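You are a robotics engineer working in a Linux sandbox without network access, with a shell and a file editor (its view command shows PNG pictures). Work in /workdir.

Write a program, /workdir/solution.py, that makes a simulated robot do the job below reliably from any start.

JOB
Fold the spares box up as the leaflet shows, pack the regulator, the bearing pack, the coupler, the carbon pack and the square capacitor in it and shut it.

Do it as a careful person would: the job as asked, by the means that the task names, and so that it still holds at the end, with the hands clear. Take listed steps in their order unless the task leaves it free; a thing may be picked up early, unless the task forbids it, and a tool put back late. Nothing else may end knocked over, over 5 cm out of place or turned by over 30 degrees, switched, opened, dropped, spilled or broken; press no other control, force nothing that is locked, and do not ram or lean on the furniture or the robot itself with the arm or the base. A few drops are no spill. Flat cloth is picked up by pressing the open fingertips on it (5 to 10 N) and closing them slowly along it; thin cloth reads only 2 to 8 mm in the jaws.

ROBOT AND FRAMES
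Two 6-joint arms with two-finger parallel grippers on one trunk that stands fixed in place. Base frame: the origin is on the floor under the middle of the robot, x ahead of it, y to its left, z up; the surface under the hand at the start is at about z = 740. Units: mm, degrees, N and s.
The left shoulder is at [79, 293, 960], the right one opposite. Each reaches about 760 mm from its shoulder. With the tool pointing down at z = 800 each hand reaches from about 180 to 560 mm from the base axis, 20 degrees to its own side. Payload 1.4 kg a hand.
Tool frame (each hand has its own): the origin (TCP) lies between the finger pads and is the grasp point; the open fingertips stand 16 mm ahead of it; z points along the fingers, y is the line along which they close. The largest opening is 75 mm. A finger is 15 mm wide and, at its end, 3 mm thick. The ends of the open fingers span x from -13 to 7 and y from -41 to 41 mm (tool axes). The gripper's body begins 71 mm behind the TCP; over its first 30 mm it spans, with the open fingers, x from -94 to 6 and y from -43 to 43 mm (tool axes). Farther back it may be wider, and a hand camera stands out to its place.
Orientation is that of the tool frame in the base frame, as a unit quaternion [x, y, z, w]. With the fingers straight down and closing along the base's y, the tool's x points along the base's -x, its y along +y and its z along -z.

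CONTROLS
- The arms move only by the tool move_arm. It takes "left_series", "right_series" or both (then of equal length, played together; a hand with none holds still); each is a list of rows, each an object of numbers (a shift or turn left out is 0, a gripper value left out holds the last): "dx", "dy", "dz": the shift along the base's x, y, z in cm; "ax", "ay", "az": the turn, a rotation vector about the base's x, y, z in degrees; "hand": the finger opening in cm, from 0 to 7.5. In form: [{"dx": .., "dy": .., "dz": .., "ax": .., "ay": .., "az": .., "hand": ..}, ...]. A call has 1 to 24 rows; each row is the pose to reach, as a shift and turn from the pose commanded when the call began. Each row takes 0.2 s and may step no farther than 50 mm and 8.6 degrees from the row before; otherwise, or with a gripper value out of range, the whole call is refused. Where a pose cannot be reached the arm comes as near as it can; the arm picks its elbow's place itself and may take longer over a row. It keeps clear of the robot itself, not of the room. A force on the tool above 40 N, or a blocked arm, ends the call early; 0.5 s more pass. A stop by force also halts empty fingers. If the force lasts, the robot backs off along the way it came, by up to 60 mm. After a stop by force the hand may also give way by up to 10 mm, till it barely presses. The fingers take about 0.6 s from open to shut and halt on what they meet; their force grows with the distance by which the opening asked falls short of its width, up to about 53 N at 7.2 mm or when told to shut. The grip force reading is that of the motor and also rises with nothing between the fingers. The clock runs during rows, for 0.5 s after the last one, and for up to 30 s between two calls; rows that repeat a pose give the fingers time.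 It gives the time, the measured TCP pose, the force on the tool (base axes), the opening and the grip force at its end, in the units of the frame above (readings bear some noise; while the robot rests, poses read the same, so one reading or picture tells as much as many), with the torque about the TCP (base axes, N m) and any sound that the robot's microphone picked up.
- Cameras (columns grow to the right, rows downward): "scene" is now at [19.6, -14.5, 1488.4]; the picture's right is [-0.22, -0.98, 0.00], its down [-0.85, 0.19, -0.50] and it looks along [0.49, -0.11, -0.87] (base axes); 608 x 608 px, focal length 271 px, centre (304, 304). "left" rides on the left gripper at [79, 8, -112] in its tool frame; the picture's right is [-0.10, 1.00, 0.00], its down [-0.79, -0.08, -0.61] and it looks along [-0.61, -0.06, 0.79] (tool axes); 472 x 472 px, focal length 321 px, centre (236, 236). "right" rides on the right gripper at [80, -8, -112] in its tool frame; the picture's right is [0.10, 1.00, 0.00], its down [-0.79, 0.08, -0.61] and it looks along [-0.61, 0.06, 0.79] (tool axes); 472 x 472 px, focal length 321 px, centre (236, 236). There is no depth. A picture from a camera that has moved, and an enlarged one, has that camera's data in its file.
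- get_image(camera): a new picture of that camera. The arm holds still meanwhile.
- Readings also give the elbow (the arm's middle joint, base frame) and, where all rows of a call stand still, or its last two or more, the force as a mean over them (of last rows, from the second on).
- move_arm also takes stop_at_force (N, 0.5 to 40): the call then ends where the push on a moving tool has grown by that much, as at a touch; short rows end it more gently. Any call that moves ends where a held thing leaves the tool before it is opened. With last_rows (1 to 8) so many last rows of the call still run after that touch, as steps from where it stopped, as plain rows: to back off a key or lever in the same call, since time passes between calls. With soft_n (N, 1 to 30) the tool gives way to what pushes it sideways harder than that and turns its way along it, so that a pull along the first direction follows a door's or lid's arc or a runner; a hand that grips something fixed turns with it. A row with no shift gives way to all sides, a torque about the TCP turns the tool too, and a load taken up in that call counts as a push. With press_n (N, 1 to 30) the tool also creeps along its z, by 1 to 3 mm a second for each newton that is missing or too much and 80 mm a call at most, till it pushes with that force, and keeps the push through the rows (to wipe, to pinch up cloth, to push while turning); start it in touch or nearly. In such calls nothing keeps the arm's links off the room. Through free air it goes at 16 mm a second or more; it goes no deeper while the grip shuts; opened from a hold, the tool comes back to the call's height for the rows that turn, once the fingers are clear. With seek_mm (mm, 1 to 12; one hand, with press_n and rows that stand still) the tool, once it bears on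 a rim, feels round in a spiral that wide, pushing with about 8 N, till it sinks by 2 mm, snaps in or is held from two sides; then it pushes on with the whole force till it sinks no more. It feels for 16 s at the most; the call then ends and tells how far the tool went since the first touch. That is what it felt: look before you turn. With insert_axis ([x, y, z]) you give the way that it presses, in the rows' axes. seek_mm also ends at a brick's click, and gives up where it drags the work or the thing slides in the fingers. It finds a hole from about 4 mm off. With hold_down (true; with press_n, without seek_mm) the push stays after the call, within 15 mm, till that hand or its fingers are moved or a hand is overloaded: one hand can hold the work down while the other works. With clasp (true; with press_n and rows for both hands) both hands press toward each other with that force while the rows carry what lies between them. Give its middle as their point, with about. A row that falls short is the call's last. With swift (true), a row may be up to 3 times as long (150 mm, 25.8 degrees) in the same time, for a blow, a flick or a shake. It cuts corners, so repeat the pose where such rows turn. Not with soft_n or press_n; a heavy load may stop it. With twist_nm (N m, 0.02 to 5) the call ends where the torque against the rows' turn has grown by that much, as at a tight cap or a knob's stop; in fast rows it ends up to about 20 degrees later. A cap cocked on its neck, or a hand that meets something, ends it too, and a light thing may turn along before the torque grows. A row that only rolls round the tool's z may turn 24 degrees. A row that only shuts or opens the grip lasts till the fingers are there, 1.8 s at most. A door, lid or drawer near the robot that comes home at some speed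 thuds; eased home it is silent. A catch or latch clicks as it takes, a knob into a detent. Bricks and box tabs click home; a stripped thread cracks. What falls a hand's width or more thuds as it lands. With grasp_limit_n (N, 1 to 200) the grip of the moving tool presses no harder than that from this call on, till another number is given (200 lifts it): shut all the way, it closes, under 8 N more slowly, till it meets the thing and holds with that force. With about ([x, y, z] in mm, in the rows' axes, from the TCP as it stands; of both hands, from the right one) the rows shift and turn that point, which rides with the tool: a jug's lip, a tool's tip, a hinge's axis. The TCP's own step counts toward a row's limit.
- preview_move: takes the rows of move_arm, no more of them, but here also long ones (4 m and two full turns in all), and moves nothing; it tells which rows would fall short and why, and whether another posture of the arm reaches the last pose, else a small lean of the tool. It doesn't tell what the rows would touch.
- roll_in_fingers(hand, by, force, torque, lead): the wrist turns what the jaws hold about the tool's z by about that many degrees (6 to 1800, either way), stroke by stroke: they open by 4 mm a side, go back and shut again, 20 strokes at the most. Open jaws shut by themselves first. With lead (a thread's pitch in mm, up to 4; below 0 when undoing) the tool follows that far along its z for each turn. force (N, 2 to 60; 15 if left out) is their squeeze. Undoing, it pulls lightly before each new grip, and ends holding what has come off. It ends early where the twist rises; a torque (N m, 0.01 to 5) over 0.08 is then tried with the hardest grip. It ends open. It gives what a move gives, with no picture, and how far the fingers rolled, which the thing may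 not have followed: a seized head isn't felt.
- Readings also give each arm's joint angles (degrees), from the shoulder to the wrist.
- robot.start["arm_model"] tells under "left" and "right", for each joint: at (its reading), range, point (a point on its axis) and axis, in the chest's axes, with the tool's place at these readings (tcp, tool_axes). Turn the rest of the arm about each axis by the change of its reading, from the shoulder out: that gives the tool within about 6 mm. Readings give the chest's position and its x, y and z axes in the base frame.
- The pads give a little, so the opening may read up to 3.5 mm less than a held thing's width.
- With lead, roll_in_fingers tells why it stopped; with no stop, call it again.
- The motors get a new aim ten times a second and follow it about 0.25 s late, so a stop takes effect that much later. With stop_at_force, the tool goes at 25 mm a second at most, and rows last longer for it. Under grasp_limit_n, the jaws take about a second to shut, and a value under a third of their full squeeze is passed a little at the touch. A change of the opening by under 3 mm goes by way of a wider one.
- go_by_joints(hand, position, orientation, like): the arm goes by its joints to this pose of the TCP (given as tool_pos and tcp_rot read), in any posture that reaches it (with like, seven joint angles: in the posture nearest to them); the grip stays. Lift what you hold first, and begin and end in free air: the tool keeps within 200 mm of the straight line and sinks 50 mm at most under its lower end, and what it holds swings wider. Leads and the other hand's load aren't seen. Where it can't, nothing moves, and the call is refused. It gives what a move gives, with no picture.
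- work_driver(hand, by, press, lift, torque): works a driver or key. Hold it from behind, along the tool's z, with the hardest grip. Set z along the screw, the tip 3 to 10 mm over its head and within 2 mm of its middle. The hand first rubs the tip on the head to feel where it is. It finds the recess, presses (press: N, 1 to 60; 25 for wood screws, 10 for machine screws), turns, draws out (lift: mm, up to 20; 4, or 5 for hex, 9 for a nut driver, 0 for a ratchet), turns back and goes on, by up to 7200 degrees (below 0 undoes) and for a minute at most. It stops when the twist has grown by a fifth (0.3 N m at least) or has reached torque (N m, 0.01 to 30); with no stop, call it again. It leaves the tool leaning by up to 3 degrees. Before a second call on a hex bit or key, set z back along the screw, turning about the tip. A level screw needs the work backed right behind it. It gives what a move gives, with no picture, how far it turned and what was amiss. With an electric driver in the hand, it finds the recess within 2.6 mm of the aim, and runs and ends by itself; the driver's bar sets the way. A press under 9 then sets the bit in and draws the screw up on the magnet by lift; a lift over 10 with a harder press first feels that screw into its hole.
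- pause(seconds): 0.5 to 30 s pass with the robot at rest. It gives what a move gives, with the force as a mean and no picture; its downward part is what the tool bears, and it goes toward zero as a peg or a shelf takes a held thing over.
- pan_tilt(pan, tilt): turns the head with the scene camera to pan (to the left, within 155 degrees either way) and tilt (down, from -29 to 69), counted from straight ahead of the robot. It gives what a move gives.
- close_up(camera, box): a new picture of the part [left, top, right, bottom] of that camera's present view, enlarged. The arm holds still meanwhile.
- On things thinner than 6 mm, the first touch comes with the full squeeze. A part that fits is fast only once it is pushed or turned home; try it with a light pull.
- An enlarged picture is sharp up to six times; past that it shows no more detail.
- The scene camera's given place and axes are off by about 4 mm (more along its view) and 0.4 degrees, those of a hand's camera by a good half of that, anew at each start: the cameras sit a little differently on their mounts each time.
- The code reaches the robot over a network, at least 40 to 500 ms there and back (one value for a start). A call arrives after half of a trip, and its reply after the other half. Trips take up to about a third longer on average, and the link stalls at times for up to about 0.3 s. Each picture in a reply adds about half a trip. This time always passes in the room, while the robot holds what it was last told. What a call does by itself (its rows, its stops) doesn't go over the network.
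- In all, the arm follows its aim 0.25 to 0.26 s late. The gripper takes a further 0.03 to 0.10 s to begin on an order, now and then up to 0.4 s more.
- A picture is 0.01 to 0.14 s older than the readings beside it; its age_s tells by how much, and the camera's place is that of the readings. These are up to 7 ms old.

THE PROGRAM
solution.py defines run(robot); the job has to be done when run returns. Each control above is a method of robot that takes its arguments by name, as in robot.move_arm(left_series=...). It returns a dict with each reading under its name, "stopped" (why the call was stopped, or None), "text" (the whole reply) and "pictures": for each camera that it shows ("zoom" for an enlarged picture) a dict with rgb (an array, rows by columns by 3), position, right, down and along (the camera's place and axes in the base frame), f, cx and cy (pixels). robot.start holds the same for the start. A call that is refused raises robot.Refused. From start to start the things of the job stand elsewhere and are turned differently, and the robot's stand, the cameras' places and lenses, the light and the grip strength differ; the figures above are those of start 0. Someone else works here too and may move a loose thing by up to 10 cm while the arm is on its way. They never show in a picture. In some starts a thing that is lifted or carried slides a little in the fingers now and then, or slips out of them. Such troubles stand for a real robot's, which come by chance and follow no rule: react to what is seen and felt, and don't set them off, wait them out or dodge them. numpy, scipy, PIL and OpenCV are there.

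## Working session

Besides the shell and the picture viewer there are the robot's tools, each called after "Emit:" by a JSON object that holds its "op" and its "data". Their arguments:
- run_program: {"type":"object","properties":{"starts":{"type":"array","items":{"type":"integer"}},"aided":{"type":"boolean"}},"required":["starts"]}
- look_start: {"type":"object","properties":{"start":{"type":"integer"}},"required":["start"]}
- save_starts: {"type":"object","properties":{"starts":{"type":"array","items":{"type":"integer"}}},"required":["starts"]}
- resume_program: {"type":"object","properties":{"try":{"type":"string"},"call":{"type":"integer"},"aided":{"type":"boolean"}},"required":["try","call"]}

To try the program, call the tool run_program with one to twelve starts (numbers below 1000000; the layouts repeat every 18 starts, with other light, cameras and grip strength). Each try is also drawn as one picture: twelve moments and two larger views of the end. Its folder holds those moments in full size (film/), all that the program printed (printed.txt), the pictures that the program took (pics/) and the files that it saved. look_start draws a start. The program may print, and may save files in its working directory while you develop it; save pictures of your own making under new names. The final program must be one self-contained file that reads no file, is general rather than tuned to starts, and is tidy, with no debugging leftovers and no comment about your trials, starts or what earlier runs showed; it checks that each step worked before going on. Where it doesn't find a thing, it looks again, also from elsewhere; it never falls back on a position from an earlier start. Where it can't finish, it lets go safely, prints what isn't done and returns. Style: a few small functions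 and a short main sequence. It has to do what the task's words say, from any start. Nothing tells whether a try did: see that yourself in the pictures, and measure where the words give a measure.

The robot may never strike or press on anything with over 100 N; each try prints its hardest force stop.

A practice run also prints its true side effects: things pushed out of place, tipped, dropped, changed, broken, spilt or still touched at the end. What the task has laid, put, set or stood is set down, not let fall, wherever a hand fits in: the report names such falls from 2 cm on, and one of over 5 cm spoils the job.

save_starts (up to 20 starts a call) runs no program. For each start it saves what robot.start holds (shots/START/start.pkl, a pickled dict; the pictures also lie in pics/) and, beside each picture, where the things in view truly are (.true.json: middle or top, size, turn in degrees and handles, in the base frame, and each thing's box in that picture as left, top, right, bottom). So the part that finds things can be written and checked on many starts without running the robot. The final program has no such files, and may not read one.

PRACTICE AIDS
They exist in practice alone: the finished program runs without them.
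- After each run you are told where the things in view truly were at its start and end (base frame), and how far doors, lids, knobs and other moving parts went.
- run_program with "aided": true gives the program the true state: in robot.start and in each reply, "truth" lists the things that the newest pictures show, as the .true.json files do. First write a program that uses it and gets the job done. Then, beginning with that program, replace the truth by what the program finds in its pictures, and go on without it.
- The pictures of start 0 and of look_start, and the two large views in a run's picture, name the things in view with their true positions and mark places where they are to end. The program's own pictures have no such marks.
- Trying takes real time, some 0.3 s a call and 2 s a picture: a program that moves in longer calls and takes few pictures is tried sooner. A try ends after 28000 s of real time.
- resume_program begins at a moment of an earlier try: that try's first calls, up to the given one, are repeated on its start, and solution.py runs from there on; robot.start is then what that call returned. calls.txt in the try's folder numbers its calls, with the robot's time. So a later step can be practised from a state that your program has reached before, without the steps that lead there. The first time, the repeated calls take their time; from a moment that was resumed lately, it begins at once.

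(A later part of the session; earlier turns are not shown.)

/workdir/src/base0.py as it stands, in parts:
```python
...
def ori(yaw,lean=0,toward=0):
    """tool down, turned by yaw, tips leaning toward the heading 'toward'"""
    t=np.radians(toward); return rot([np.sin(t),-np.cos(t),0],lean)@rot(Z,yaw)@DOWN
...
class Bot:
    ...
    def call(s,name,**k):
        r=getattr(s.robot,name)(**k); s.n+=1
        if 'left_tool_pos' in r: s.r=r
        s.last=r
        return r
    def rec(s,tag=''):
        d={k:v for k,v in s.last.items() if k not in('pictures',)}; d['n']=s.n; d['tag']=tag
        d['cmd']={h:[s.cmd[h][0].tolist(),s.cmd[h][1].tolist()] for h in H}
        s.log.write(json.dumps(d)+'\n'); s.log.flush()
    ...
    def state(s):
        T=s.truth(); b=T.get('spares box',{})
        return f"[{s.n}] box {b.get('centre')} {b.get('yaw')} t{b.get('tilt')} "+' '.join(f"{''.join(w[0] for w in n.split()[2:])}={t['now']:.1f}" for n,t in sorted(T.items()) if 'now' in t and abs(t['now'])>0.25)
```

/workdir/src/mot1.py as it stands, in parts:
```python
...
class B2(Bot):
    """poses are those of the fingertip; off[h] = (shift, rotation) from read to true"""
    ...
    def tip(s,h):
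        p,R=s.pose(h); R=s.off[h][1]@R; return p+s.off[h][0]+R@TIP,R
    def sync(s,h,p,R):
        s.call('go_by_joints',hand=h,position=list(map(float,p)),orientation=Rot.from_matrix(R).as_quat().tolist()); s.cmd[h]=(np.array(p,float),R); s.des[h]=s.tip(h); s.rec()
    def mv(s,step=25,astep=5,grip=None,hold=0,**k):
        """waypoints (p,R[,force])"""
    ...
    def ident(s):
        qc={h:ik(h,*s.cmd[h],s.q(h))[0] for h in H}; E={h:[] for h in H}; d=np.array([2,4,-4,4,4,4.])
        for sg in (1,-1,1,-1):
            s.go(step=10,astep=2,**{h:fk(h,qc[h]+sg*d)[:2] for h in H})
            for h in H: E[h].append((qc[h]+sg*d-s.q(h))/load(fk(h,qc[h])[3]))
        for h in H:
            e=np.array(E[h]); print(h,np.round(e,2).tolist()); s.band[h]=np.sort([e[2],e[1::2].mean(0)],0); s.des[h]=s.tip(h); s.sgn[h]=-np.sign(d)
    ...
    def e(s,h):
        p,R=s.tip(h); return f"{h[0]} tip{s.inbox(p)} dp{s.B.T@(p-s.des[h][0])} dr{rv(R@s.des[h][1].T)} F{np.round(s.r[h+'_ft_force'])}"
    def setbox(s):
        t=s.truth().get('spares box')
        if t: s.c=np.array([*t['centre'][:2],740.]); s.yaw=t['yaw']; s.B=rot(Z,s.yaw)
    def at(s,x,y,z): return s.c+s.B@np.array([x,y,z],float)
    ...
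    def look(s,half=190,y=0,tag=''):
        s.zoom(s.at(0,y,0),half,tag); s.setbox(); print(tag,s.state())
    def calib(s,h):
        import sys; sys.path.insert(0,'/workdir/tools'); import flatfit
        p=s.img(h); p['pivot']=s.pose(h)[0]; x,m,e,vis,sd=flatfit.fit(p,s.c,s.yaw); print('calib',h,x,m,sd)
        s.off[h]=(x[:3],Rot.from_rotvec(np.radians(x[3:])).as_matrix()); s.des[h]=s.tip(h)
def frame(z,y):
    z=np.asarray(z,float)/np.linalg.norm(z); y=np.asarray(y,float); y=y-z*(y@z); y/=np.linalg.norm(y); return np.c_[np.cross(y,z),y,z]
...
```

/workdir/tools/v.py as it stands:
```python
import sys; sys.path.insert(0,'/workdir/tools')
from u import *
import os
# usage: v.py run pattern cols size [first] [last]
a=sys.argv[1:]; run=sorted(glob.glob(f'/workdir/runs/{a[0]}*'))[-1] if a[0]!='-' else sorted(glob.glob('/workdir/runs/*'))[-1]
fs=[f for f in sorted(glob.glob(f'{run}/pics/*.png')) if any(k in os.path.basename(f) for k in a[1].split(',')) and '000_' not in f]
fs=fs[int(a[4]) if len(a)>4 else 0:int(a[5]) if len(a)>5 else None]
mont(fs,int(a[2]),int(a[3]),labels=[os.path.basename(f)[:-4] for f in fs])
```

View /workdir/view/a.png

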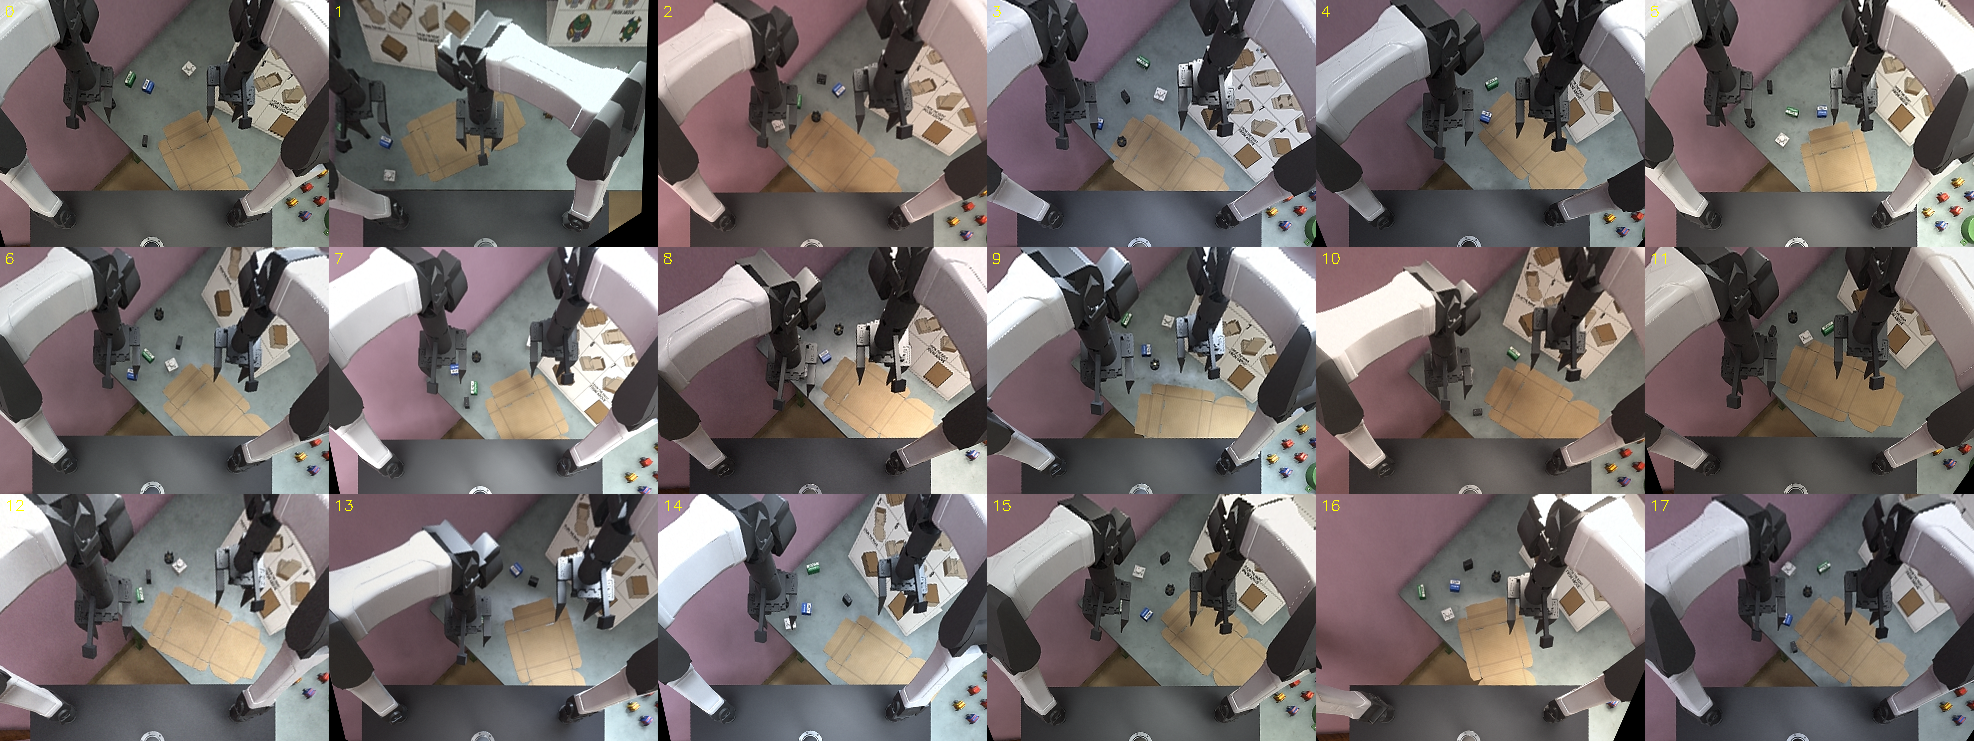

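```bash
cd /workdir; for r in 007 008 009 010; do echo "== $r"; sed -n '/^def run/,$p' runs/${r}_start12/solution.py | cut -c1-230; cut -c1-170 runs/${r}_start12/printed.txt | head -24; done
```

```text
== 007
def run(robot):
    b=B2(robot); b.setbox()
    b.sync('left',[350,100,930],ori(-30,20,-30)); b.sync('right',[380,-220,900],ori(10,15,10)); b.ident()
    RR=ori(20,20,20)
    def RL(l): l=np.radians(l); return b.B@frame([-np.sin(l),0,-np.cos(l)],[-1,0,0])
    b.mv(right=(b.at(-30,40,120),RR),grip=0); b.calib('right')
    b.mv(left=(b.at(155,-20,110),RL(30)),grip=0); b.calib('left')
    b.mv(right=(b.at(-30,40,20),RR),left=(b.at(152,-20,20),RL(30))); print(b.e('right'),b.e('left'))
    b.mv(right=[(b.at(-30,40,3),RR),(b.at(-30,40,3),RR,[0,0,-10])],step=6); print(b.e('right'))
    for lean,g in ((20,0),(40,0),(60,0),(45,75),(62,75)):
        R=RL(lean); o=R[:,1]*g/2; print('---',lean,g)
        b.mv(left=(b.at(152,0,20)+o,R),grip=g)
        b.mv(left=[(b.at(152,0,0)+o,R),(b.at(152,0,0)+o,R,[0,0,-1.5])],step=6); P=lambda:b.inbox(b.tip('left')[0]-b.tip('left')[1][:,1]*g/2); print(P())
        b.mv(left=[(b.at(140,0,0)+o,R,[0,0,-1.5]),(b.at(140,0,0)+o,R,b.B@[-6,0,-1.5])],step=4); print(P(),b.state())
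        for z,f in ((0,0),(2,0.5),(5,1),(12,1)):
            b.mv(left=(b.at(140,0,z)+o,R,b.B@[-6,0,f]),step=2); print(P(),b.state())
        b.look()
        b.mv(left=(b.at(140,0,25)+o,R))
left [[0.4, 1.07, -1.19, 1.41, 1.34, 1.12], [-0.3, -1.56, 1.21, -1.79, -1.16, -1.08], [0.4, 1.07, -1.29, 1.51, 1.44, 1.22], [-0.5, -1.37, 1.01, -1.69, -1.56, -1.18]]
right [[0.44, 1.29, -1.29, 1.49, 1.35, 1.21], [-0.46, -1.62, 1.01, -1.41, -1.35, -1.19], [0.44, 1.1, -0.89, 1.29, 1.35, 1.11], [-0.36, -1.33, 0.61, -1.21, -1.25, -0.99]]
calib right [-4.1 -1.4  4.4 -0.1 -1.4  1.3] 157 [0.8 0.8 0.4 0.2 0.2 0.1]
calib left [ 1.  -1.9  3.1  0.7 -1.7 -0.1] 207 [0.3 0.4 1.8 0.2 0.2 0.1]
r tip[-25.8  44.5  18. ] dp[ 4.2  4.5 -2. ] dr[-0.5  0.9 -0. ] F[ 1. -1.  4.] l tip[155.7 -23.6  16.7] dp[ 3.7 -3.6 -3.3] dr[ 1.   0.4 -0.3] F[-1. -2.  5.]
r tip[-29.1  41.4   5.5] dp[0.9 1.4 2.5] dr[-0.1  0.3 -0.3] F[-2.  1. 16.]
--- 20 0
[154.2  -0.6   3.1]
[136.8   0.    4.3] [15] box [422.0, -156.0, 741.0] 153.0 t0 
[136.8   0.3   4.3] [16] box [422.0, -156.0, 741.0] 153.0 t0 
[136.4   0.5   5. ] [17] box [422.0, -156.0, 741.0] 153.0 t0 
[135.7  -0.1   6.4] [18] box [422.0, -156.0, 741.0] 153.0 t0 rs=0.6
[116.8   6.2  27.4] [19] box [422.0, -156.0, 741.0] 153.0 t0 rs=1.3
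 [20] box [422.0, -156.0, 741.0] 153.0 t0 rs=1.3
--- 40 0
  # 23 ["left hand out of reach, approached as far as the arm can: row 1 (row 1: the arm would meet the robot's body; short by 26.0 mm and 4.0 degrees)"]
[150.4  -1.   22.1]
[122.5   4.8  37.4] [24] box [422.0, -156.0, 741.0] 153.0 t0 rs=1.2
[112.6   8.   48. ] [25] box [422.0, -156.0, 741.0] 153.0 t0 rs=1.2
[111.7   8.1  49. ] [26] box [422.0, -156.0, 741.0] 153.0 t0 rs=1.2
[109.3  10.8  67. ] [27] box [422.0, -156.0, 741.0] 153.0 t0 rs=1.2
[108.3  11.6  76. ] [28] box [422.0, -156.0, 741.0] 153.0 t0 rs=1.2
 [29] box [422.0, -156.0, 741.0] 153.0 t0 rs=1.2
--- 60 0
== 008
def run(robot):
    b=B2(robot,('007_start12',12)); b.setbox()
    def RL(l): l=np.radians(l); return b.B@frame([-np.sin(l),0,-np.cos(l)],[-1,0,0])
    for lean,g,fz in ((0,0,3),(12,0,3),(25,30,3),(10,30,3)):
        R=RL(lean); o=R[:,1]*g/2; print('---',lean,g)
        zz=lambda:b.call('close_up',camera='left',box=[190-g,150,270-g,230])
        b.mv(left=(b.at(152,0,20)+o,R),grip=g)
        b.mv(left=[(b.at(152,0,0)+o,R),(b.at(152,0,0)+o,R,[0,0,-fz])],step=6); P=lambda:(b.inbox(b.tip('left')[0]-b.tip('left')[1][:,1]*g/2),b.B.T@b.r['left_ft_force']); print(*P())
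        b.mv(left=[(b.at(140,0,0)+o,R,[0,0,-fz]),(b.at(140,0,0)+o,R,b.B@[-8,0,-fz])],step=4); print(*P(),b.state()); zz()
        b.mv(left=(b.at(140,0,0)+o,R,b.B@[-6,0,0]),step=2); print(*P(),b.state())
        b.mv(left=(b.at(140,0,9)+o,R,b.B@[-6,0,1]),step=10); print(*P(),b.state()); zz()
        b.mv(left=(b.at(140,0,25)+o,R)); b.look()
--- 0 0
[155.2  -0.8   4.8] [ 0.4 -0.8 10.4]
  # 15 ['left hand out of reach, approached as far as the arm can: row 5 (row 5: the arm would meet the other arm; short by 18.0 mm and 4.0 degrees)']
[150.   -3.1   5.4] [15.2 -6.3  7.9] [15] box [421.0, -156.0, 741.0] 153.0 t0 
[148.5  -2.3   5.3] [-4.1  6.7  8.4] [17] box [421.0, -156.0, 741.0] 153.0 t0 
  # 18 ['left hand out of reach, approached as far as the arm can: row 1 (row 1: the arm would meet the other arm; short by 23.0 mm and 2.0 degrees)']
[148.1  -2.3   6.2] [-7.8  8.3  3.3] [18] box [421.0, -156.0, 741.0] 153.0 t0 
  # 20 ['left hand out of reach, approached as far as the arm can: row 1 (row 1: the arm would meet the other arm; short by 11.0 mm and 2.0 degrees)']
 [21] box [421.0, -156.0, 741.0] 153.0 t0 
--- 12 0
[150.   -0.7   0.8] [13.2 -7.6 30.3]
[146.9  -2.2   2.3] [20.2 -3.7 26. ] [24] box [421.0, -156.0, 741.0] 153.0 t0 
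[146.3  -1.7   3.6] [ 6.2  4.6 17.7] [26] box [421.0, -156.0, 741.0] 153.0 t0 
[136.8   1.3   4.3] [11.4 -3.   3.5] [27] box [422.0, -156.0, 741.0] 153.0 t0 
 [30] box [422.0, -157.0, 741.0] 153.0 t0 
--- 25 30
[145.7   2.7  -1.1] [15.  -5.4 30. ]
[141.5   1.8   1.7] [23.1 -2.6 27.3] [33] box [432.0, -162.0, 741.0] 152.0 t0 fw=0.3 rs=1.0
  # 35 ['stops so far: 1, the hardest at 40 N', 'stopped in row 2 (left hand): the force on the tool passed its limit at 40 N (the readings are from after the stop); the 
[129.   10.1   4.9] [ 2.6 -4.9 -0.3] [35] box [433.0, -162.0, 741.0] 152.0 t0 fw=0.3 rs=0.9
  # 36 ['stops so far: 1, the hardest at 40 N']
[107.2   4.7  35.4] [ 0.6 -0.4 -4.3] [36] box [433.0, -162.0, 741.0] 152.0 t0 fw=0.3 rs=0.9
  # 38 ['stops so far: 1, the hardest at 40 N']
 [39] box [433.0, -162.0, 741.0] 152.0 t0 fw=0.3 rs=0.9
== 009
def run(robot):
    b=B2(robot,('007_start12',11)); b.setbox()
    RR=ori(0,20,45)
    b.mv(right=(b.at(-50,30,20),RR))
    b.mv(right=[(b.at(-50,30,3),RR),(b.at(-50,30,3),RR,[0,0,-12])],step=6); print(b.e('right'))
    def RL(l): l=np.radians(l); return b.B@frame([-np.sin(l),0,-np.cos(l)],[-1,0,0])
    for lean,g,fz,fx in ((25,30,1.5,5),(15,20,1.5,5),(25,30,1.5,9)):
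      try:
        b.setbox()
        R=RL(lean); o=R[:,1]*g/2; print('---',lean,g)
        zz=lambda:b.call('close_up',camera='left',box=[190-g,150,270-g,230])
        b.mv(left=(b.at(150,-20,20)+o,R),grip=g)
        b.mv(left=[(b.at(150,-20,2)+o,R),(b.at(150,-20,2)+o,R,[0,0,-fz])],step=6); P=lambda:(b.inbox(b.tip('left')[0]-b.tip('left')[1][:,1]*g/2),b.B.T@b.r['left_ft_force']); print(*P())
        b.mv(left=[(b.at(137,-20,2)+o,R,[0,0,-fz]),(b.at(137,-20,2)+o,R,b.B@[-fx,0,-fz])],step=4); print(*P(),b.state()); zz()
        for z,f in ((2,0),(5,.5),(9,1),(14,1)):
            b.mv(left=(b.at(137,-20,z)+o,R,b.B@[-fx,0,f]),step=2); print(*P(),b.state())
        zz()
        b.mv(left=(b.at(150,-20,25)+o,R)); b.look()
      except Short: pass
pv every row is in reach
r tip[-50.2  29.8   4.6] dp[-0.2 -0.2  1.6] dr[ 0.4  0.1 -0.3] F[ 1. -0. 19.]
--- 25 30
[155.8 -22.4   2.9] [-0.5  1.4 10.8]
[135.6 -23.8   3.9] [ 8.9 -5.4  4.9] [16] box [421.0, -156.0, 741.0] 153.0 t0 
[135.1 -22.6   4.5] [2.8 0.7 6.2] [18] box [421.0, -156.0, 741.0] 153.0 t0 
[134.7 -20.4   7. ] [-3.8  6.2 -5.1] [19] box [421.0, -156.0, 741.0] 153.0 t0 
[118.7  -8.6  19.8] [ 0.3 -0.3 -5.5] [20] box [421.0, -156.0, 741.0] 153.0 t0 
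[115.3  -7.3  27.7] [-0.8  1.4 -5.1] [21] box [421.0, -156.0, 741.0] 153.0 t0 
 [24] box [421.0, -156.0, 741.0] 153.0 t0 
--- 15 20
[155.1 -21.2   3.7] [-1.6  1.   9.5]
[135.8 -23.3   4.8] [11.9 -5.3  3.9] [27] box [421.0, -156.0, 741.0] 153.0 t0 
[135.6 -22.8   4.8] [1.5 2.1 6.4] [29] box [421.0, -156.0, 741.0] 153.0 t0 
[135.3 -22.7   6. ] [-6.2  6.7 -4.5] [30] box [421.0, -156.0, 741.0] 153.0 t0 
[124.9 -14.1  17.5] [-2.3  1.9 -4.1] [31] box [421.0, -156.0, 741.0] 153.0 t0 rs=1.3
[112.6  -6.5  26.8] [ 0.1  1.4 -5.7] [32] box [421.0, -156.0, 741.0] 153.0 t0 rs=1.3
 [35] box [421.0, -156.0, 741.0] 153.0 t0 rs=1.3
--- 25 30
[150.4 -21.3   3.1] [-1.2  1.6  7. ]
[133.7 -22.2   4.5] [13.3 -3.1  4.1] [38] box [422.0, -156.0, 741.0] 153.0 t0 rs=0.9
[130.4 -23.7   4.9] [3.7 1.  3.6] [40] box [425.0, -156.0, 741.0] 152.0 t0 rs=0.4
[95.8 -9.4 29. ] [ 1.5 -1.  -5.5] [41] box [429.0, -156.0, 741.0] 151.0 t0 
[92.2 -6.4 33.6] [ 0.6 -0.4 -5.7] [42] box [429.0, -156.0, 741.0] 151.0 t0 
== 010
def run(robot):
    b=B2(robot,('007_start12',11)); b.setbox()
    RR=ori(0,20,45)
    def RL(l): l=np.radians(l); return b.B@frame([-np.sin(l),0,-np.cos(l)],[-1,0,0])
    b.mv(right=(b.at(-50,30,20),RR),left=(b.at(200,-60,40),RL(20)))
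    b.mv(right=[(b.at(-50,30,3),RR),(b.at(-50,30,3),RR,[0,0,-3])],step=6); print(b.e('right'))
    b.mv(right=(b.at(0,25,3),RR,[0,0,-3]),step=6); print(b.e('right'),b.state()); b.setbox()
    b.des['right']=b.tip('right'); b.mv(right=(*b.des['right'],[0,0,-12]))
    g=40; R=RL(22); o=R[:,1]*g/2; y=-55
    P=lambda:(b.inbox(b.tip('left')[0]-b.tip('left')[1][:,1]*g/2),b.je('left'))
    b.mv(left=(b.at(160,y,20)+o,R),grip=g); b.img('left'); b.look()
    b.mv(left=(b.at(160,y,-15)+o,R),step=6); print(*P())
    b.mv(left=(b.at(133,y,-15)+o,R,b.B@[-1,0,0]),step=4); print(*P(),b.state()); b.img('left')
    for a in (5,10,15,20,30,40,50,60,70,80,90):
        t=np.radians(a)
        b.mv(left=(b.at(91.5-6+48*np.cos(t),y,-15+48*np.sin(t))+o,R,b.B@[-1,0,0]),step=4); print(a,*P(),b.state())
        if a in (30,60,90): b.img('left')
    b.look()
r tip[-48.   28.4   6.1] dp[ 2.  -1.6  3.1] dr[ 0.6  0.2 -0.1] F[ 0. -1. 10.]
r tip[-16.4  21.7   7.2] dp[-16.4  -3.3   4.2] dr[-1.1 -3.3 -0.9] F[10. -1.  1.] [17] box [401.0, -141.0, 741.0] 154.0 t0 
 [23] box [401.0, -140.0, 741.0] 154.0 t0 
[161.7 -55.3 -10.6] [-0.2  2.1  1.  -2.8 -1.  -0.9]
[131.3 -52.4 -10.7] [-0.7  1.7 -1.3  0.2 -0.9 -1.2] [27] box [401.0, -141.0, 741.0] 154.0 t0 
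5 [131.  -52.4  -9.7] [-0.6 -2.   0.4  0.8 -0.5  0.3] [30] box [401.0, -141.0, 741.0] 154.0 t0 
10 [131.4 -55.1  -7.6] [-0.4 -2.1  0.1  0.8 -0.3  0.7] [32] box [401.0, -141.0, 741.0] 154.0 t0 rs=0.5
15 [132.1 -55.6  -4.8] [-0.3 -2.4 -1.5  0.6  0.5 -0.3] [34] box [401.0, -141.0, 741.0] 154.0 t0 rs=1.5
20 [132.6 -56.2  -2.8] [-0.6 -2.8 -1.1 -0.2  0.1 -1.5] [36] box [401.0, -141.0, 741.0] 154.0 t0 rs=2.7
30 [133.8 -56.2   2.7] [-0.6 -2.8 -1.4 -0.6 -0.1 -1.4] [38] box [401.0, -141.0, 741.0] 154.0 t0 rs=4.1
40 [132.8 -58.7   7.1] [-0.6 -2.9 -2.  -0.6  1.9 -1.6] [41] box [402.0, -140.0, 741.0] 153.0 t0 rs=6.1
50 [130.9 -61.5  10.7] [-0.7 -2.8 -2.6 -0.8  1.5 -1.5] [43] box [404.0, -140.0, 742.0] 152.0 t0 rs=7.2
60 [103.2 -53.9  29.7] [-0.5  0.5 -1.4  1.5  0.4 -0.9] [45] box [405.0, -140.0, 741.0] 152.0 t0 
70 [ 95.1 -52.3  32.8] [-0.4  1.4 -1.2  1.5 -1.  -1.1] [48] box [405.0, -140.0, 741.0] 152.0 t0 
80 [ 87.3 -52.4  36.1] [-0.4  1.6 -1.2  1.3 -1.  -1. ] [50] box [405.0, -140.0, 741.0] 152.0 t0 
90 [ 79.3 -52.3  36.2] [-0.5  1.6 -1.3  1.4 -1.  -1.1] [52] box [405.0, -140.0, 741.0] 152.0 t0 
 [54] box [405.0, -140.0, 741.0] 152.0 t0 
```

```bash
cd /workdir; python3 tools/v.py 009 zoom 3 500 0 6
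```

```text
(no output)
```

View /workdir/view/a.png

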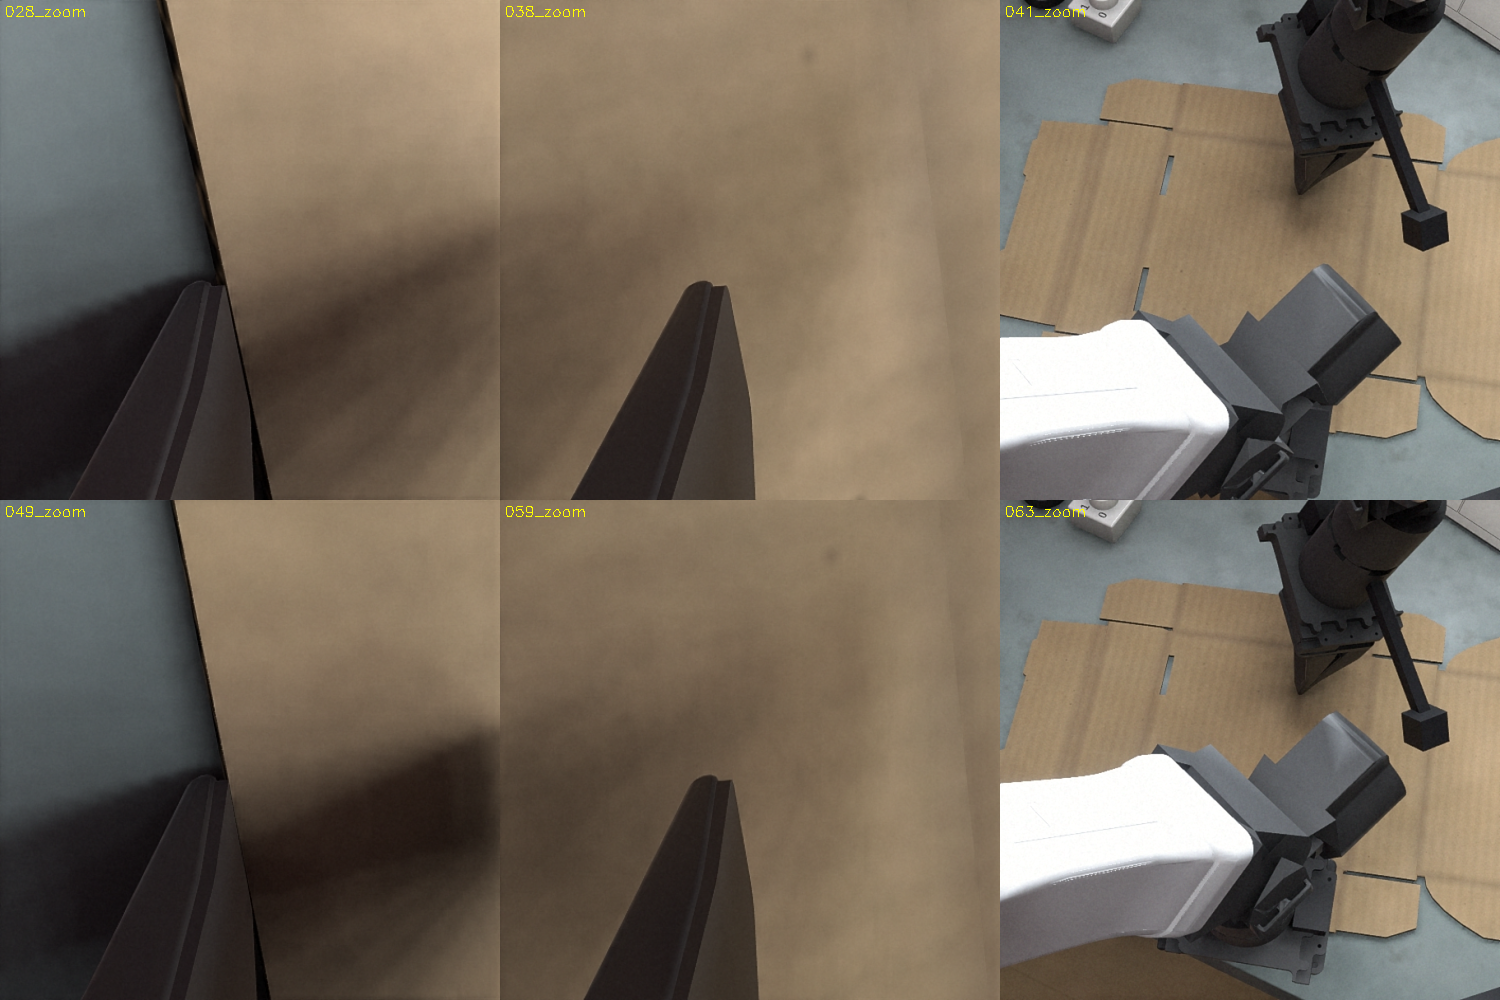

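```bash
cd /workdir; cat > src/e4.py <<'E'
def run(robot):
  try:
    b=B2(robot); b.setbox()
    b.sync('left',[300,250,950],ori(-10,10,-10)); b.sync('right',[380,-220,900],ori(10,15,10)); b.ident()
    for h in H: b.band[h]*=np.array([1,1,1,.8,.8,.8])
    def RL(l): l=np.radians(l); return b.B@frame([-np.sin(l),0,-np.cos(l)],[1,0,0])
    h='right'; y=-30
    b.mv(right=(b.at(115,y,100),RL(0)),grip=72); b.calib(h)
    def zz():
        g=b.r['right_width']; b.call('close_up',camera=h,box=[200+g*1.1,150,280+g*1.1,230]); b.rec()
    def P(t=''): print(t,b.e(h),b.r['right_width'],b.r['right_gripper_force'],b.state())
    for lim,fz in ((8,14),(14,22)):
        b.setbox()
        b.mv(right=(b.at(111,y,20),RL(2)),grip=72); b.mv(right=(b.at(111,y,15),RL(2)),step=3); P()
        b.mv(right=[(b.at(111,y,3),RL(2)),(b.at(111,y,3),RL(2),[0,0,-fz])],step=4); P()
        b.mv(right=(b.at(111,y,3),RL(2),[0,0,-fz]),grip=0,grasp_limit_n=lim,hold=6); P('shut'); zz()
        g=b.r['right_width']; p,R=b.tip(h); piv=p-R[:,1]*g/2
        for l in (-3,-8,-15,-25):
            R=RL(l); b.mv(right=(piv+R[:,1]*g/2,R,[0,0,-fz]),astep=3); P(l)
            if l in(-3,-15): zz()
        b.mv(right=(piv+R[:,1]*g/2,R),grip=72,hold=3)
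        b.mv(right=(b.at(111,y,40),RL(0))); b.look()
  except Short: pass
E
cat src/base0.py src/kin.py src/mot1.py src/e4.py > solution.py
```

```text
(no output)
```

Emit:
{"op": "run_program", "data": {"starts": [12], "aided": true}}

```text
start 12: the program ran to its end; ended at 60 s after 61 calls; force stops 0; side effects: none; picture: runs/015_start12/film.png
truly, at the start (base frame, mm): spares box middle [421.0, -156.0, 741.0], turned 153.0 degrees; regulator middle [669.0, -109.0, 756.0], turned -48.0 degrees; spares box inside top [420.0, -157.0, 743.0], turned 153.0 degrees; bearing pack middle [592.0, 174.0, 749.0], turned 11.0 degrees; coupler middle [712.0, -67.0, 750.0], turned 134.0 degrees; carbon pack middle [556.0, 54.0, 750.0], turned 9.0 degrees; square capacitor middle [629.0, 18.0, 757.0], turned -178.0 degrees; spares box back wall middle [373.0, -250.0, 741.0], turned to -0.0 degrees (shut 90.0, open 0.0); spares box left back ear middle [476.0, -302.0, 741.0], turned to 0.0 degrees (shut 90.0, open 0.0); spares box lid middle [327.0, -339.0, 741.0], turned to 0.0 degrees (shut 90.0, open 0.0); spares box right back ear middle [270.0, -197.0, 741.0], turned to 0.0 degrees (shut 90.0, open 0.0); spares box left side middle [524.0, -209.0, 741.0], turned to 0.0 degrees (shut 90.0, open 0.0); spares box right side middle [318.0, -103.0, 741.0], turned to 0.0 degrees (shut 90.0, open 0.0); spares box left lid wing middle [419.0, -390.0, 741.0], turned to 0.0 degrees (shut 90.0, open 0.0); spares box right lid wing middle [232.0, -294.0, 741.0], turned to 0.0 degrees (shut 90.0, open 0.0); spares box front wall middle [469.0, -62.0, 741.0], turned to -0.0 degrees (shut 90.0, open 0.0)
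truly, at the end (base frame, mm): spares box middle [415.0, -149.0, 742.0], turned 154.0 degrees; regulator middle [669.0, -109.0, 756.0], turned -48.0 degrees; spares box inside top [414.0, -151.0, 743.0], turned 154.0 degrees; bearing pack middle [592.0, 174.0, 749.0], turned 11.0 degrees; coupler middle [712.0, -67.0, 750.0], turned 134.0 degrees; carbon pack middle [556.0, 54.0, 750.0], turned 9.0 degrees; square capacitor middle [629.0, 18.0, 757.0], turned -178.0 degrees; spares box right side middle [312.0, -98.0, 747.0], turned to 12.2 degrees (shut 90.0, open 0.0); spares box right front ear middle [359.0, -2.0, 747.0], turned to 0.1 degrees (shut 90.0, open 0.0); spares box right back ear middle [265.0, -192.0, 747.0], turned to 0.0 degrees (shut 90.0, open 0.0); spares box front wall middle [462.0, -54.0, 742.0], turned to 0.1 degrees (shut 90.0, open 0.0); spares box wall top middle [474.0, -30.0, 742.0], turned to 0.0 degrees (shut 90.0, open 0.0); spares box inner wall middle [486.0, -5.0, 742.0], turned to -0.0 degrees (shut 90.0, open 0.0); spares box back wall middle [368.0, -244.0, 742.0], turned to -0.0 degrees (shut 90.0, open 0.0); spares box left side middle [518.0, -200.0, 742.0], turned to 0.0 degrees (shut 90.0, open 0.0); spares box right lid wing middle [227.0, -290.0, 742.0], turned to 0.2 degrees (shut 90.0, open 0.0)
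truly, parts that move: spares box back wall turns from 90 (shut) to 0 (open) degrees: -0 at the start, -0 to 0.1 on the way, -0 at the end; spares box left back ear turns from 90 (shut) to 0 (open) degrees: 0 at the start, 0 to 0 on the way, 0 at the end; spares box lid turns from 90 (shut) to 0 (open) degrees: 0 at the start, 0 to 0 on the way, 0 at the end; spares box right back ear turns from 90 (shut) to 0 (open) degrees: 0 at the start, 0 to 0 on the way, 0 at the end; spares box left side turns from 90 (shut) to 0 (open) degrees: 0 at the start, 0 to 0 on the way, 0 at the end; spares box right side turns from 90 (shut) to 0 (open) degrees: 0 at the start, 0 to 21.3 on the way, 12.2 at the end; spares box left lid wing turns from 90 (shut) to 0 (open) degrees: 0 at the start, 0 to 0 on the way, 0 at the end; spares box right lid wing turns from 90 (shut) to 0 (open) degrees: 0 at the start, 0 to 0.2 on the way, 0.2 at the end
left [[0.27, 0.82, -1.34, 1.43, 1.29, 1.24], [-0.43, -1.08, 1.06, -1.57, -1.41, -1.36], [0.47, 0.92, -1.34, 1.63, 1.49, 1.24], [-0.43, -1.08, 1.06, -1.67, -1.41, -1.36]]
right [[0.44, 1.29, -1.19, 1.39, 1.25, 1.11], [-0.46, -1.52, 0.81, -1.31, -1.35, -1.09], [0.24, 1.2, -1.29, 1.49, 1.15, 1.21], [-0.56, -1.52, 0.91, -1.41, -1.45, -1.09]]
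calib right [-0.9 -0.3  1.8  1.4 -0.8  1.3] 112 [0.7 0.9 2.5 0.4 0.4 0.2]
 r tip[110.5 -30.1  15.2] dp[-0.5 -0.1  0.2] dr[ 0.1 -0.3 -0.2] F[-4. -4.  4.] 72.0 0.0 [17] box [421.0, -156.0, 741.0] 153.0 t0 
 r tip[111.1 -29.8   2.3] dp[ 0.1  0.2 -0.7] dr[-0.1 -0.1  0. ] F[-0.  1. 19.] 72.0 0.2 [19] box [421.0, -156.0, 741.0] 153.0 t0 
shut r tip[110.2 -29.7   2.6] dp[-0.8  0.3 -0.4] dr[-0.2 -0.2  0.1] F[ 0.  1. 14.] 65.0 5.4 [21] box [419.0, -155.0, 741.0] 153.0 t0 
-3 r tip[106.5 -29.5   5. ] dp[-3.7  0.3 -0.6] dr[-0.9 -0.4  0. ] F[-7. -3. 16.] 52.3 0.1 [24] box [419.0, -154.0, 741.0] 153.0 t0 rs=0.6
-8 r tip[ 96.6 -30.1   5.2] dp[-13.4  -0.3  -3.1] dr[-1.7 -2.5  0.1] F[-6. -4. 14.] 21.8 0.1 [27] box [416.0, -151.0, 741.0] 154.0 t0 rs=0.6
-15 r tip[ 92.3 -32.    4.2] dp[-16.9  -2.2  -8.1] dr[-1.4 -3.6  0.3] F[-6. -5. 14.] 0.0 32.2 [29] box [412.0, -148.0, 741.0] 154.0 t0 rs=0.6
-25 r tip[ 91.3 -31.5   4.7] dp[-15.9  -1.6 -12.8] dr[-1.2 -3.6  0.3] F[-8. -4. 12.] 0.0 31.4 [32] box [412.0, -148.0, 741.0] 154.0 t0 rs=0.6
 [37] box [414.0, -149.0, 741.0] 154.0 t0 rs=0.6
 r tip[111.4 -28.7  14.4] dp[ 0.4  1.3 -0.6] dr[-0.3  0.3 -0. ] F[ 1. -1.  4.] 71.8 0.1 [41] box [414.0, -149.0, 741.0] 154.0 t0 rs=0.6
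 r tip[112.8 -28.4   1.6] dp[ 1.8  1.6 -1.4] dr[-0.5  0.  -0. ] F[ 0. -0. 26.] 71.5 0.0 [43] box [414.0, -149.0, 741.0] 154.0 t0 rs=0.6
shut r tip[110.7 -28.6   2.2] dp[-0.3  1.4 -0.8] dr[-0.3  0.  -0. ] F[ 1.  2. 20.] 62.9 13.1 [45] box [412.0, -147.0, 741.0] 154.0 t0 rs=0.6
-3 r tip[110.1 -27.9   3.8] dp[-0.5  0.7 -1.2] dr[-1.7 -0.8 -0. ] F[-8. -2. 22.] 62.9 12.2 [48] box [412.0, -147.0, 741.0] 154.0 t0 rs=5.3
-8 r tip[109.4 -28.    6.7] dp[-1.   0.6 -1.1] dr[-2.  -1.   0.1] F[-9. -0. 23.] 62.4 10.4 [51] box [412.0, -147.0, 741.0] 154.0 t0 rs=11.8
-15 r tip[108.5 -28.1  10.8] dp[-1.2  0.5 -0.7] dr[-1.9 -1.2  0.3] F[-8. -2. 24.] 61.6 13.8 [53] box [412.0, -147.0, 741.0] 154.0 t0 rs=21.3
-25 r tip[107.8 -28.   14.6] dp[ 0.1  0.5 -2. ] dr[-1.1  0.3  0.5] F[-5. -0. 21.] 49.4 0.1 [56] box [414.0, -148.0, 741.0] 154.0 t0 rs=12.2
 [61] box [415.0, -149.0, 742.0] 154.0 t0 rs=12.2
```

```bash
cd /workdir
cat > src/k.py <<'E'
import numpy as np, cv2
from scipy.spatial.transform import Rotation

HANDS = ("left", "right")
X, Y, Z = np.eye(3)
TABLE = 740.0
BASE = {"left": np.array([60.0, 300, 960]), "right": np.array([60.0, -300, 960])}
SENSE = {"left": np.array([-1, 1, 1, 1, -1, -1]), "right": np.ones(6)}
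ZERO = np.array([0, 0, 90, 0, 90, 0])
Q_LOW, Q_HIGH = np.array([-148, -88, -88, -88, -88, -118]), np.array([148, 118, 85, 88, 88, 118])
LINKS = np.array([[20, 0, 0], [0, 0, 264], [245, 0, 60], [74, 0, 0], [0, 0, 0], [182.3, 0, -44]])
AXES = np.array([Z, Y, Y, Y, -Z, X])
FLANGE = np.array([[0, 0, 1], [0, 1, 0], [-1, 0, 0.0]])


def unit(v):
    return v / np.linalg.norm(v, axis=-1, keepdims=True)


def rot(axis, degrees):
    """Rotation matrices about one axis, for one angle or an array of them."""
    k = np.cross(np.eye(3), unit(np.asarray(axis, float)))
    t = np.radians(degrees)[..., None, None]
    return np.eye(3) + np.sin(t) * k + (1 - np.cos(t)) * (k @ k)


def rotvec(R):
    return Rotation.from_matrix(R).as_rotvec(degrees=True)


def turn(v):
    return Rotation.from_rotvec(v, degrees=True).as_matrix()


def forward(side, q):
    """Fingertip position, tool axes, joint points and joint axes for joint angles (..., 6)."""
    p, R = np.broadcast_to(BASE[side], q.shape[:-1] + (3,)), np.eye(3)
    points, axes = [], []
    for i in range(6):
        R = R @ rot(AXES[i], q[..., i])
        points.append(p)
        axes.append(R @ AXES[i])
        p = p + R @ LINKS[i]
    return p, R @ FLANGE, np.stack(points, -2), np.stack(axes, -2)


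def inverse(side, p, R):
    """Joint angles for fingertip poses, and how many degrees they stay inside the limits."""
    R = R @ FLANGE.T
    w = p - R @ LINKS[5] - BASE[side]
    pan = np.degrees(np.arctan2(w[..., 1], w[..., 0]))
    M = rot(Z, -pan) @ R
    pitch = np.arctan2(-M[..., 2, 0], M[..., 0, 0])
    a = np.hypot(w[..., 0], w[..., 1]) - LINKS[0, 0] - LINKS[3, 0] * np.cos(pitch)
    b = w[..., 2] + LINKS[3, 0] * np.sin(pitch)
    upper, fore, span = LINKS[1, 2], np.linalg.norm(LINKS[2]), np.hypot(a, b)
    bend = np.arccos(np.clip((span**2 - upper**2 - fore**2) / (2 * upper * fore), -1, 1))
    shoulder = np.arctan2(a, b) - np.arctan2(fore * np.sin(bend), upper + fore * np.cos(bend))
    elbow = bend - np.arctan2(LINKS[2, 0], LINKS[2, 2])
    q = np.degrees(np.stack([np.radians(pan), shoulder, elbow, pitch - shoulder - elbow,
                             -np.arcsin(np.clip(M[..., 1, 0], -1, 1)), np.arctan2(-M[..., 1, 2], M[..., 1, 1])], -1))
    return q, np.minimum(np.minimum(q - Q_LOW, Q_HIGH - q).min(-1), (upper + fore - span - 5) / 2)
E
cat > /tmp/t.py <<'E'
import sys
exec(open('src/k.py').read())
np.set_printoptions(precision=2,suppress=True)
for h,j,p in (('left',[21.8, 21.3, 85.6, 72.0, 90.9, 21.2],[362.9, 164.6, 951.3]),('right',[13.5, 18.0, 90.2, 71.0, 89.7, 12.9],[362.5, -216.4, 950.3])):
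    q=(np.array(j)-ZERO)*SENSE[h]; P,R,_,_=forward(h,q); print(P-16*R[:,2],p,inverse(h,P,R),q)
q=np.random.uniform([-60,0,-40,-60,-70,-110],[60,90,60,80,70,110],(1000,6)); P,R,_,_=forward('left',q); e=np.abs(inverse('left',P,R)[0]-q).max(1); print((e>1e-6).sum())
D=np.diag([-1.,1,-1])
for side in (0,25,45):
  for lean in (-30,-20,-10,0,10,20,30,45,60):
    r=np.arange(100,800,5.); out=[]
    for yaw in (0,90):
        R=rot(Y,-lean)@rot(X,side)@rot(Z,yaw)@D
        m=inverse('right',np.c_[60+r,r*0-300,r*0+750],np.broadcast_to(R,(len(r),3,3)))[1]; ok=r[m>3]; out.append((ok.min(),ok.max()) if len(ok) else None)
    print(side,lean,[tuple(map(int,o)) if o else o for o in out],end='; ')
  print()
E
python3 /tmp/t.py
cat > src/e5.py <<'E'
import json,re
def run(robot):
    rg=np.random.default_rng(1); r=robot.start; D=np.diag([-1.,1,-1]); out=open('probe.jsonl','w')
    cur={h:(np.array(r[h+'_tool_pos']),Rotation.from_quat(r[h+'_tcp_rot']).as_matrix()) for h in HANDS}
    def rows(h,P,R): return [dict(zip(('dx','dy','dz','ax','ay','az'),map(float,[*((p-16*R[:,2]-cur[h][0])/10),*rotvec(R@cur[h][1].T)]))) for p in P]
    def rnd(h,p,L=45):
        a=np.degrees(np.arctan2(*(p-BASE[h])[1::-1])); return rot(Z,a)@rot(Y,-rg.uniform(-15,L))@rot(X,rg.uniform(-35,35))@rot(Z,rg.uniform(-110,110))@D
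    n=0
    while n<420:
        if n<300:
            c=np.array([rg.uniform(310,430),rg.uniform(-130,30),770]); a=np.radians(rg.uniform(30,160)); d=np.array([np.cos(a),np.sin(a),0]); s=np.linspace(150,0,24)[:,None]
            P={'left':c+d*s+[0,0,rg.uniform(-20,40)],'right':c-d*s+[0,0,rg.uniform(-20,40)]}
        else:
            h=HANDS[n%2]; P={h:np.array([400,rg.uniform(-150,350)*(1 if h=='left' else -1),rg.uniform(745,800)])-np.linspace(0,230,24)[:,None]*X}
        R={h:rnd(h,P[h][-1],45 if n<300 else 60) for h in P}
        if min(inverse(h,P[h],np.broadcast_to(R[h],(24,3,3)))[1].min() for h in P)<3: continue
        t=robot.preview_move(**{h+'_series':rows(h,P[h],R[h]) for h in P})['text']; n+=1
        out.write(json.dumps(dict(P={h:P[h].tolist() for h in P},R={h:R[h].tolist() for h in P},t=t))+'\n'); out.flush()
E
cat src/k.py src/e5.py > solution.py
```

```text
[362.73 164.6  950.88] [362.9, 164.6, 951.3] (array([-21.8,  21.3,  -4.4,  72. ,  -0.9, -21.2]), np.float64(16.00000000000003)) [-21.8  21.3  -4.4  72.   -0.9 -21.2]
[ 362.37 -216.41  950.73] [362.5, -216.4, 950.3] (array([13.5, 18. ,  0.2, 71. , -0.3, 12.9]), np.float64(16.999999999999957)) [13.5 18.   0.2 71.  -0.3 12.9]
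21
0 -30 [(100, 340), (100, 365)]; 0 -20 [(100, 390), (100, 425)]; 0 -10 [(100, 435), (100, 475)]; 0 0 [(100, 475), (100, 520)]; 0 10 [(110, 520), (145, 565)]; 0 20 [(155, 565), (195, 610)]; 0 30 [(205, 610), (240, 650)]; 0 45 [(270, 675), (290, 700)]; 0 60 [(340, 720), (100, 735)]; 
25 -30 [(100, 330), (100, 355)]; 25 -20 [(100, 385), (100, 420)]; 25 -10 [(100, 425), (100, 470)]; 25 0 [(100, 465), (100, 515)]; 25 10 [(100, 510), (135, 560)]; 25 20 [(100, 550), (185, 605)]; 25 30 [(140, 595), (235, 650)]; 25 45 [(220, 655), (290, 700)]; 25 60 [(135, 700), (110, 740)]; 
45 -30 [(100, 310), (130, 335)]; 45 -20 [(100, 360), (195, 395)]; 45 -10 [(100, 410), (250, 455)]; 45 0 [(100, 445), (300, 500)]; 45 10 [(100, 480), (340, 540)]; 45 20 [(100, 515), (370, 580)]; 45 30 [(100, 555), (390, 620)]; 45 45 [(100, 610), (395, 670)]; 45 60 [(160, 650), (375, 705)]; 
```

Emit:
{"op": "run_program", "data": {"starts": [0], "aided": true}}

```text
start 0: the program ran to its end; ended at 36 s after 420 calls; force stops 0; side effects: none; picture: runs/016_start0/film.png
truly, at the start (base frame, mm): spares box middle [326.0, -203.0, 741.0], turned 116.0 degrees; regulator middle [687.0, -154.0, 756.0], turned 138.0 degrees; spares box inside top [325.0, -204.0, 743.0], turned 116.0 degrees; bearing pack middle [620.0, 15.0, 749.0], turned 155.0 degrees; coupler middle [550.0, 172.0, 750.0], turned -149.0 degrees; carbon pack middle [649.0, 89.0, 750.0], turned 154.0 degrees; square capacitor middle [391.0, 28.0, 757.0], turned -9.0 degrees; spares box front wall middle [421.0, -156.0, 741.0], turned to -0.0 degrees (shut 90.0, open 0.0); spares box left side middle [378.0, -306.0, 741.0], turned to 0.0 degrees (shut 90.0, open 0.0); spares box wall top middle [445.0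, -143.0, 741.0], turned to -0.0 degrees (shut 90.0, open 0.0); spares box left front ear middle [474.0, -258.0, 741.0], turned to -0.0 degrees (shut 90.0, open 0.0); spares box back wall middle [231.0, -250.0, 741.0], turned to -0.0 degrees (shut 90.0, open 0.0); spares box inner wall middle [469.0, -131.0, 741.0], turned to 0.0 degrees (shut 90.0, open 0.0); spares box right side middle [275.0, -99.0, 741.0], turned to 0.0 degrees (shut 90.0, open 0.0); spares box left back ear middle [283.0, -353.0, 741.0], turned to 0.0 degrees (shut 90.0, open 0.0); spares box right front ear middle [371.0, -52.0, 741.0], turned to -0.0 degrees (shut 90.0, open 0.0)
truly, at the end (base frame, mm): spares box middle [326.0, -203.0, 741.0], turned 116.0 degrees; regulator middle [687.0, -154.0, 756.0], turned 138.0 degrees; spares box inside top [325.0, -204.0, 743.0], turned 116.0 degrees; bearing pack middle [620.0, 15.0, 749.0], turned 155.0 degrees; coupler middle [550.0, 172.0, 750.0], turned -149.0 degrees; carbon pack middle [649.0, 89.0, 750.0], turned 154.0 degrees; square capacitor middle [391.0, 28.0, 757.0], turned -9.0 degrees; spares box front wall middle [421.0, -156.0, 741.0], turned to -0.0 degrees (shut 90.0, open 0.0); spares box left side middle [378.0, -306.0, 741.0], turned to 0.0 degrees (shut 90.0, open 0.0); spares box wall top middle [445.0, -143.0, 741.0], turned to -0.0 degrees (shut 90.0, open 0.0); spares box left front ear middle [474.0, -258.0, 741.0], turned to -0.0 degrees (shut 90.0, open 0.0); spares box back wall middle [231.0, -250.0, 741.0], turned to -0.0 degrees (shut 90.0, open 0.0); spares box inner wall middle [469.0, -131.0, 741.0], turned to 0.0 degrees (shut 90.0, open 0.0); spares box right side middle [275.0, -99.0, 741.0], turned to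 0.0 degrees (shut 90.0, open 0.0); spares box left back ear middle [283.0, -353.0, 741.0], turned to 0.0 degrees (shut 90.0, open 0.0); spares box right front ear middle [371.0, -52.0, 741.0], turned to -0.0 degrees (shut 90.0, open 0.0)
truly, parts that move: spares box front wall turns from 90 (shut) to 0 (open) degrees: -0 at the start, -0 to -0 on the way, -0 at the end; spares box left side turns from 90 (shut) to 0 (open) degrees: 0 at the start, 0 to 0 on the way, 0 at the end; spares box wall top turns from 90 (shut) to 0 (open) degrees: -0 at the start, -0 to -0 on the way, -0 at the end; spares box left front ear turns from 90 (shut) to 0 (open) degrees: -0 at the start, -0 to -0 on the way, -0 at the end; spares box back wall turns from 90 (shut) to 0 (open) degrees: -0 at the start, -0 to -0 on the way, -0 at the end; spares box inner wall turns from 90 (shut) to 0 (open) degrees: 0 at the start, 0 to 0 on the way, 0 at the end; spares box right side turns from 90 (shut) to 0 (open) degrees: 0 at the start, 0 to 0 on the way, 0 at the end; spares box left back ear turns from 90 (shut) to 0 (open) degrees: 0 at the start, 0 to 0 on the way, 0 at the end
```

```bash
cd /workdir; python3 -c "
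import json
L=[json.loads(l) for l in open('runs/016_start0/probe.jsonl')]
for d in L[:5]+L[-3:]: print(d['t'][:500]); print()
"
```

```text
every row is in reach

every row is in reach

every row is in reach

every row is in reach

every row is in reach

right hand would fall short: row 23, 24 (row 23: the arm would meet the robot's body; short by 8.0 mm and 0.0 degrees; no clear posture reaches the last pose from here; it does with the tool turned by [-23.0, 19.0, -5.0] degrees about the base axes)

left hand would fall short: row 12, 13, 14, 15, 16, 17, 18, 19, 20, 21, 22, 23, 24 (row 12: the arm would meet the robot's body; short by 10.0 mm and 0.0 degrees; no clear posture reaches the last pose from here)

right hand would fall short: row 16, 17, 18, 19, 20, 21, 22, 23, 24 (row 16: the arm would meet the robot's body; short by 5.0 mm and 0.0 degrees; no clear posture reaches the last pose from here)
```

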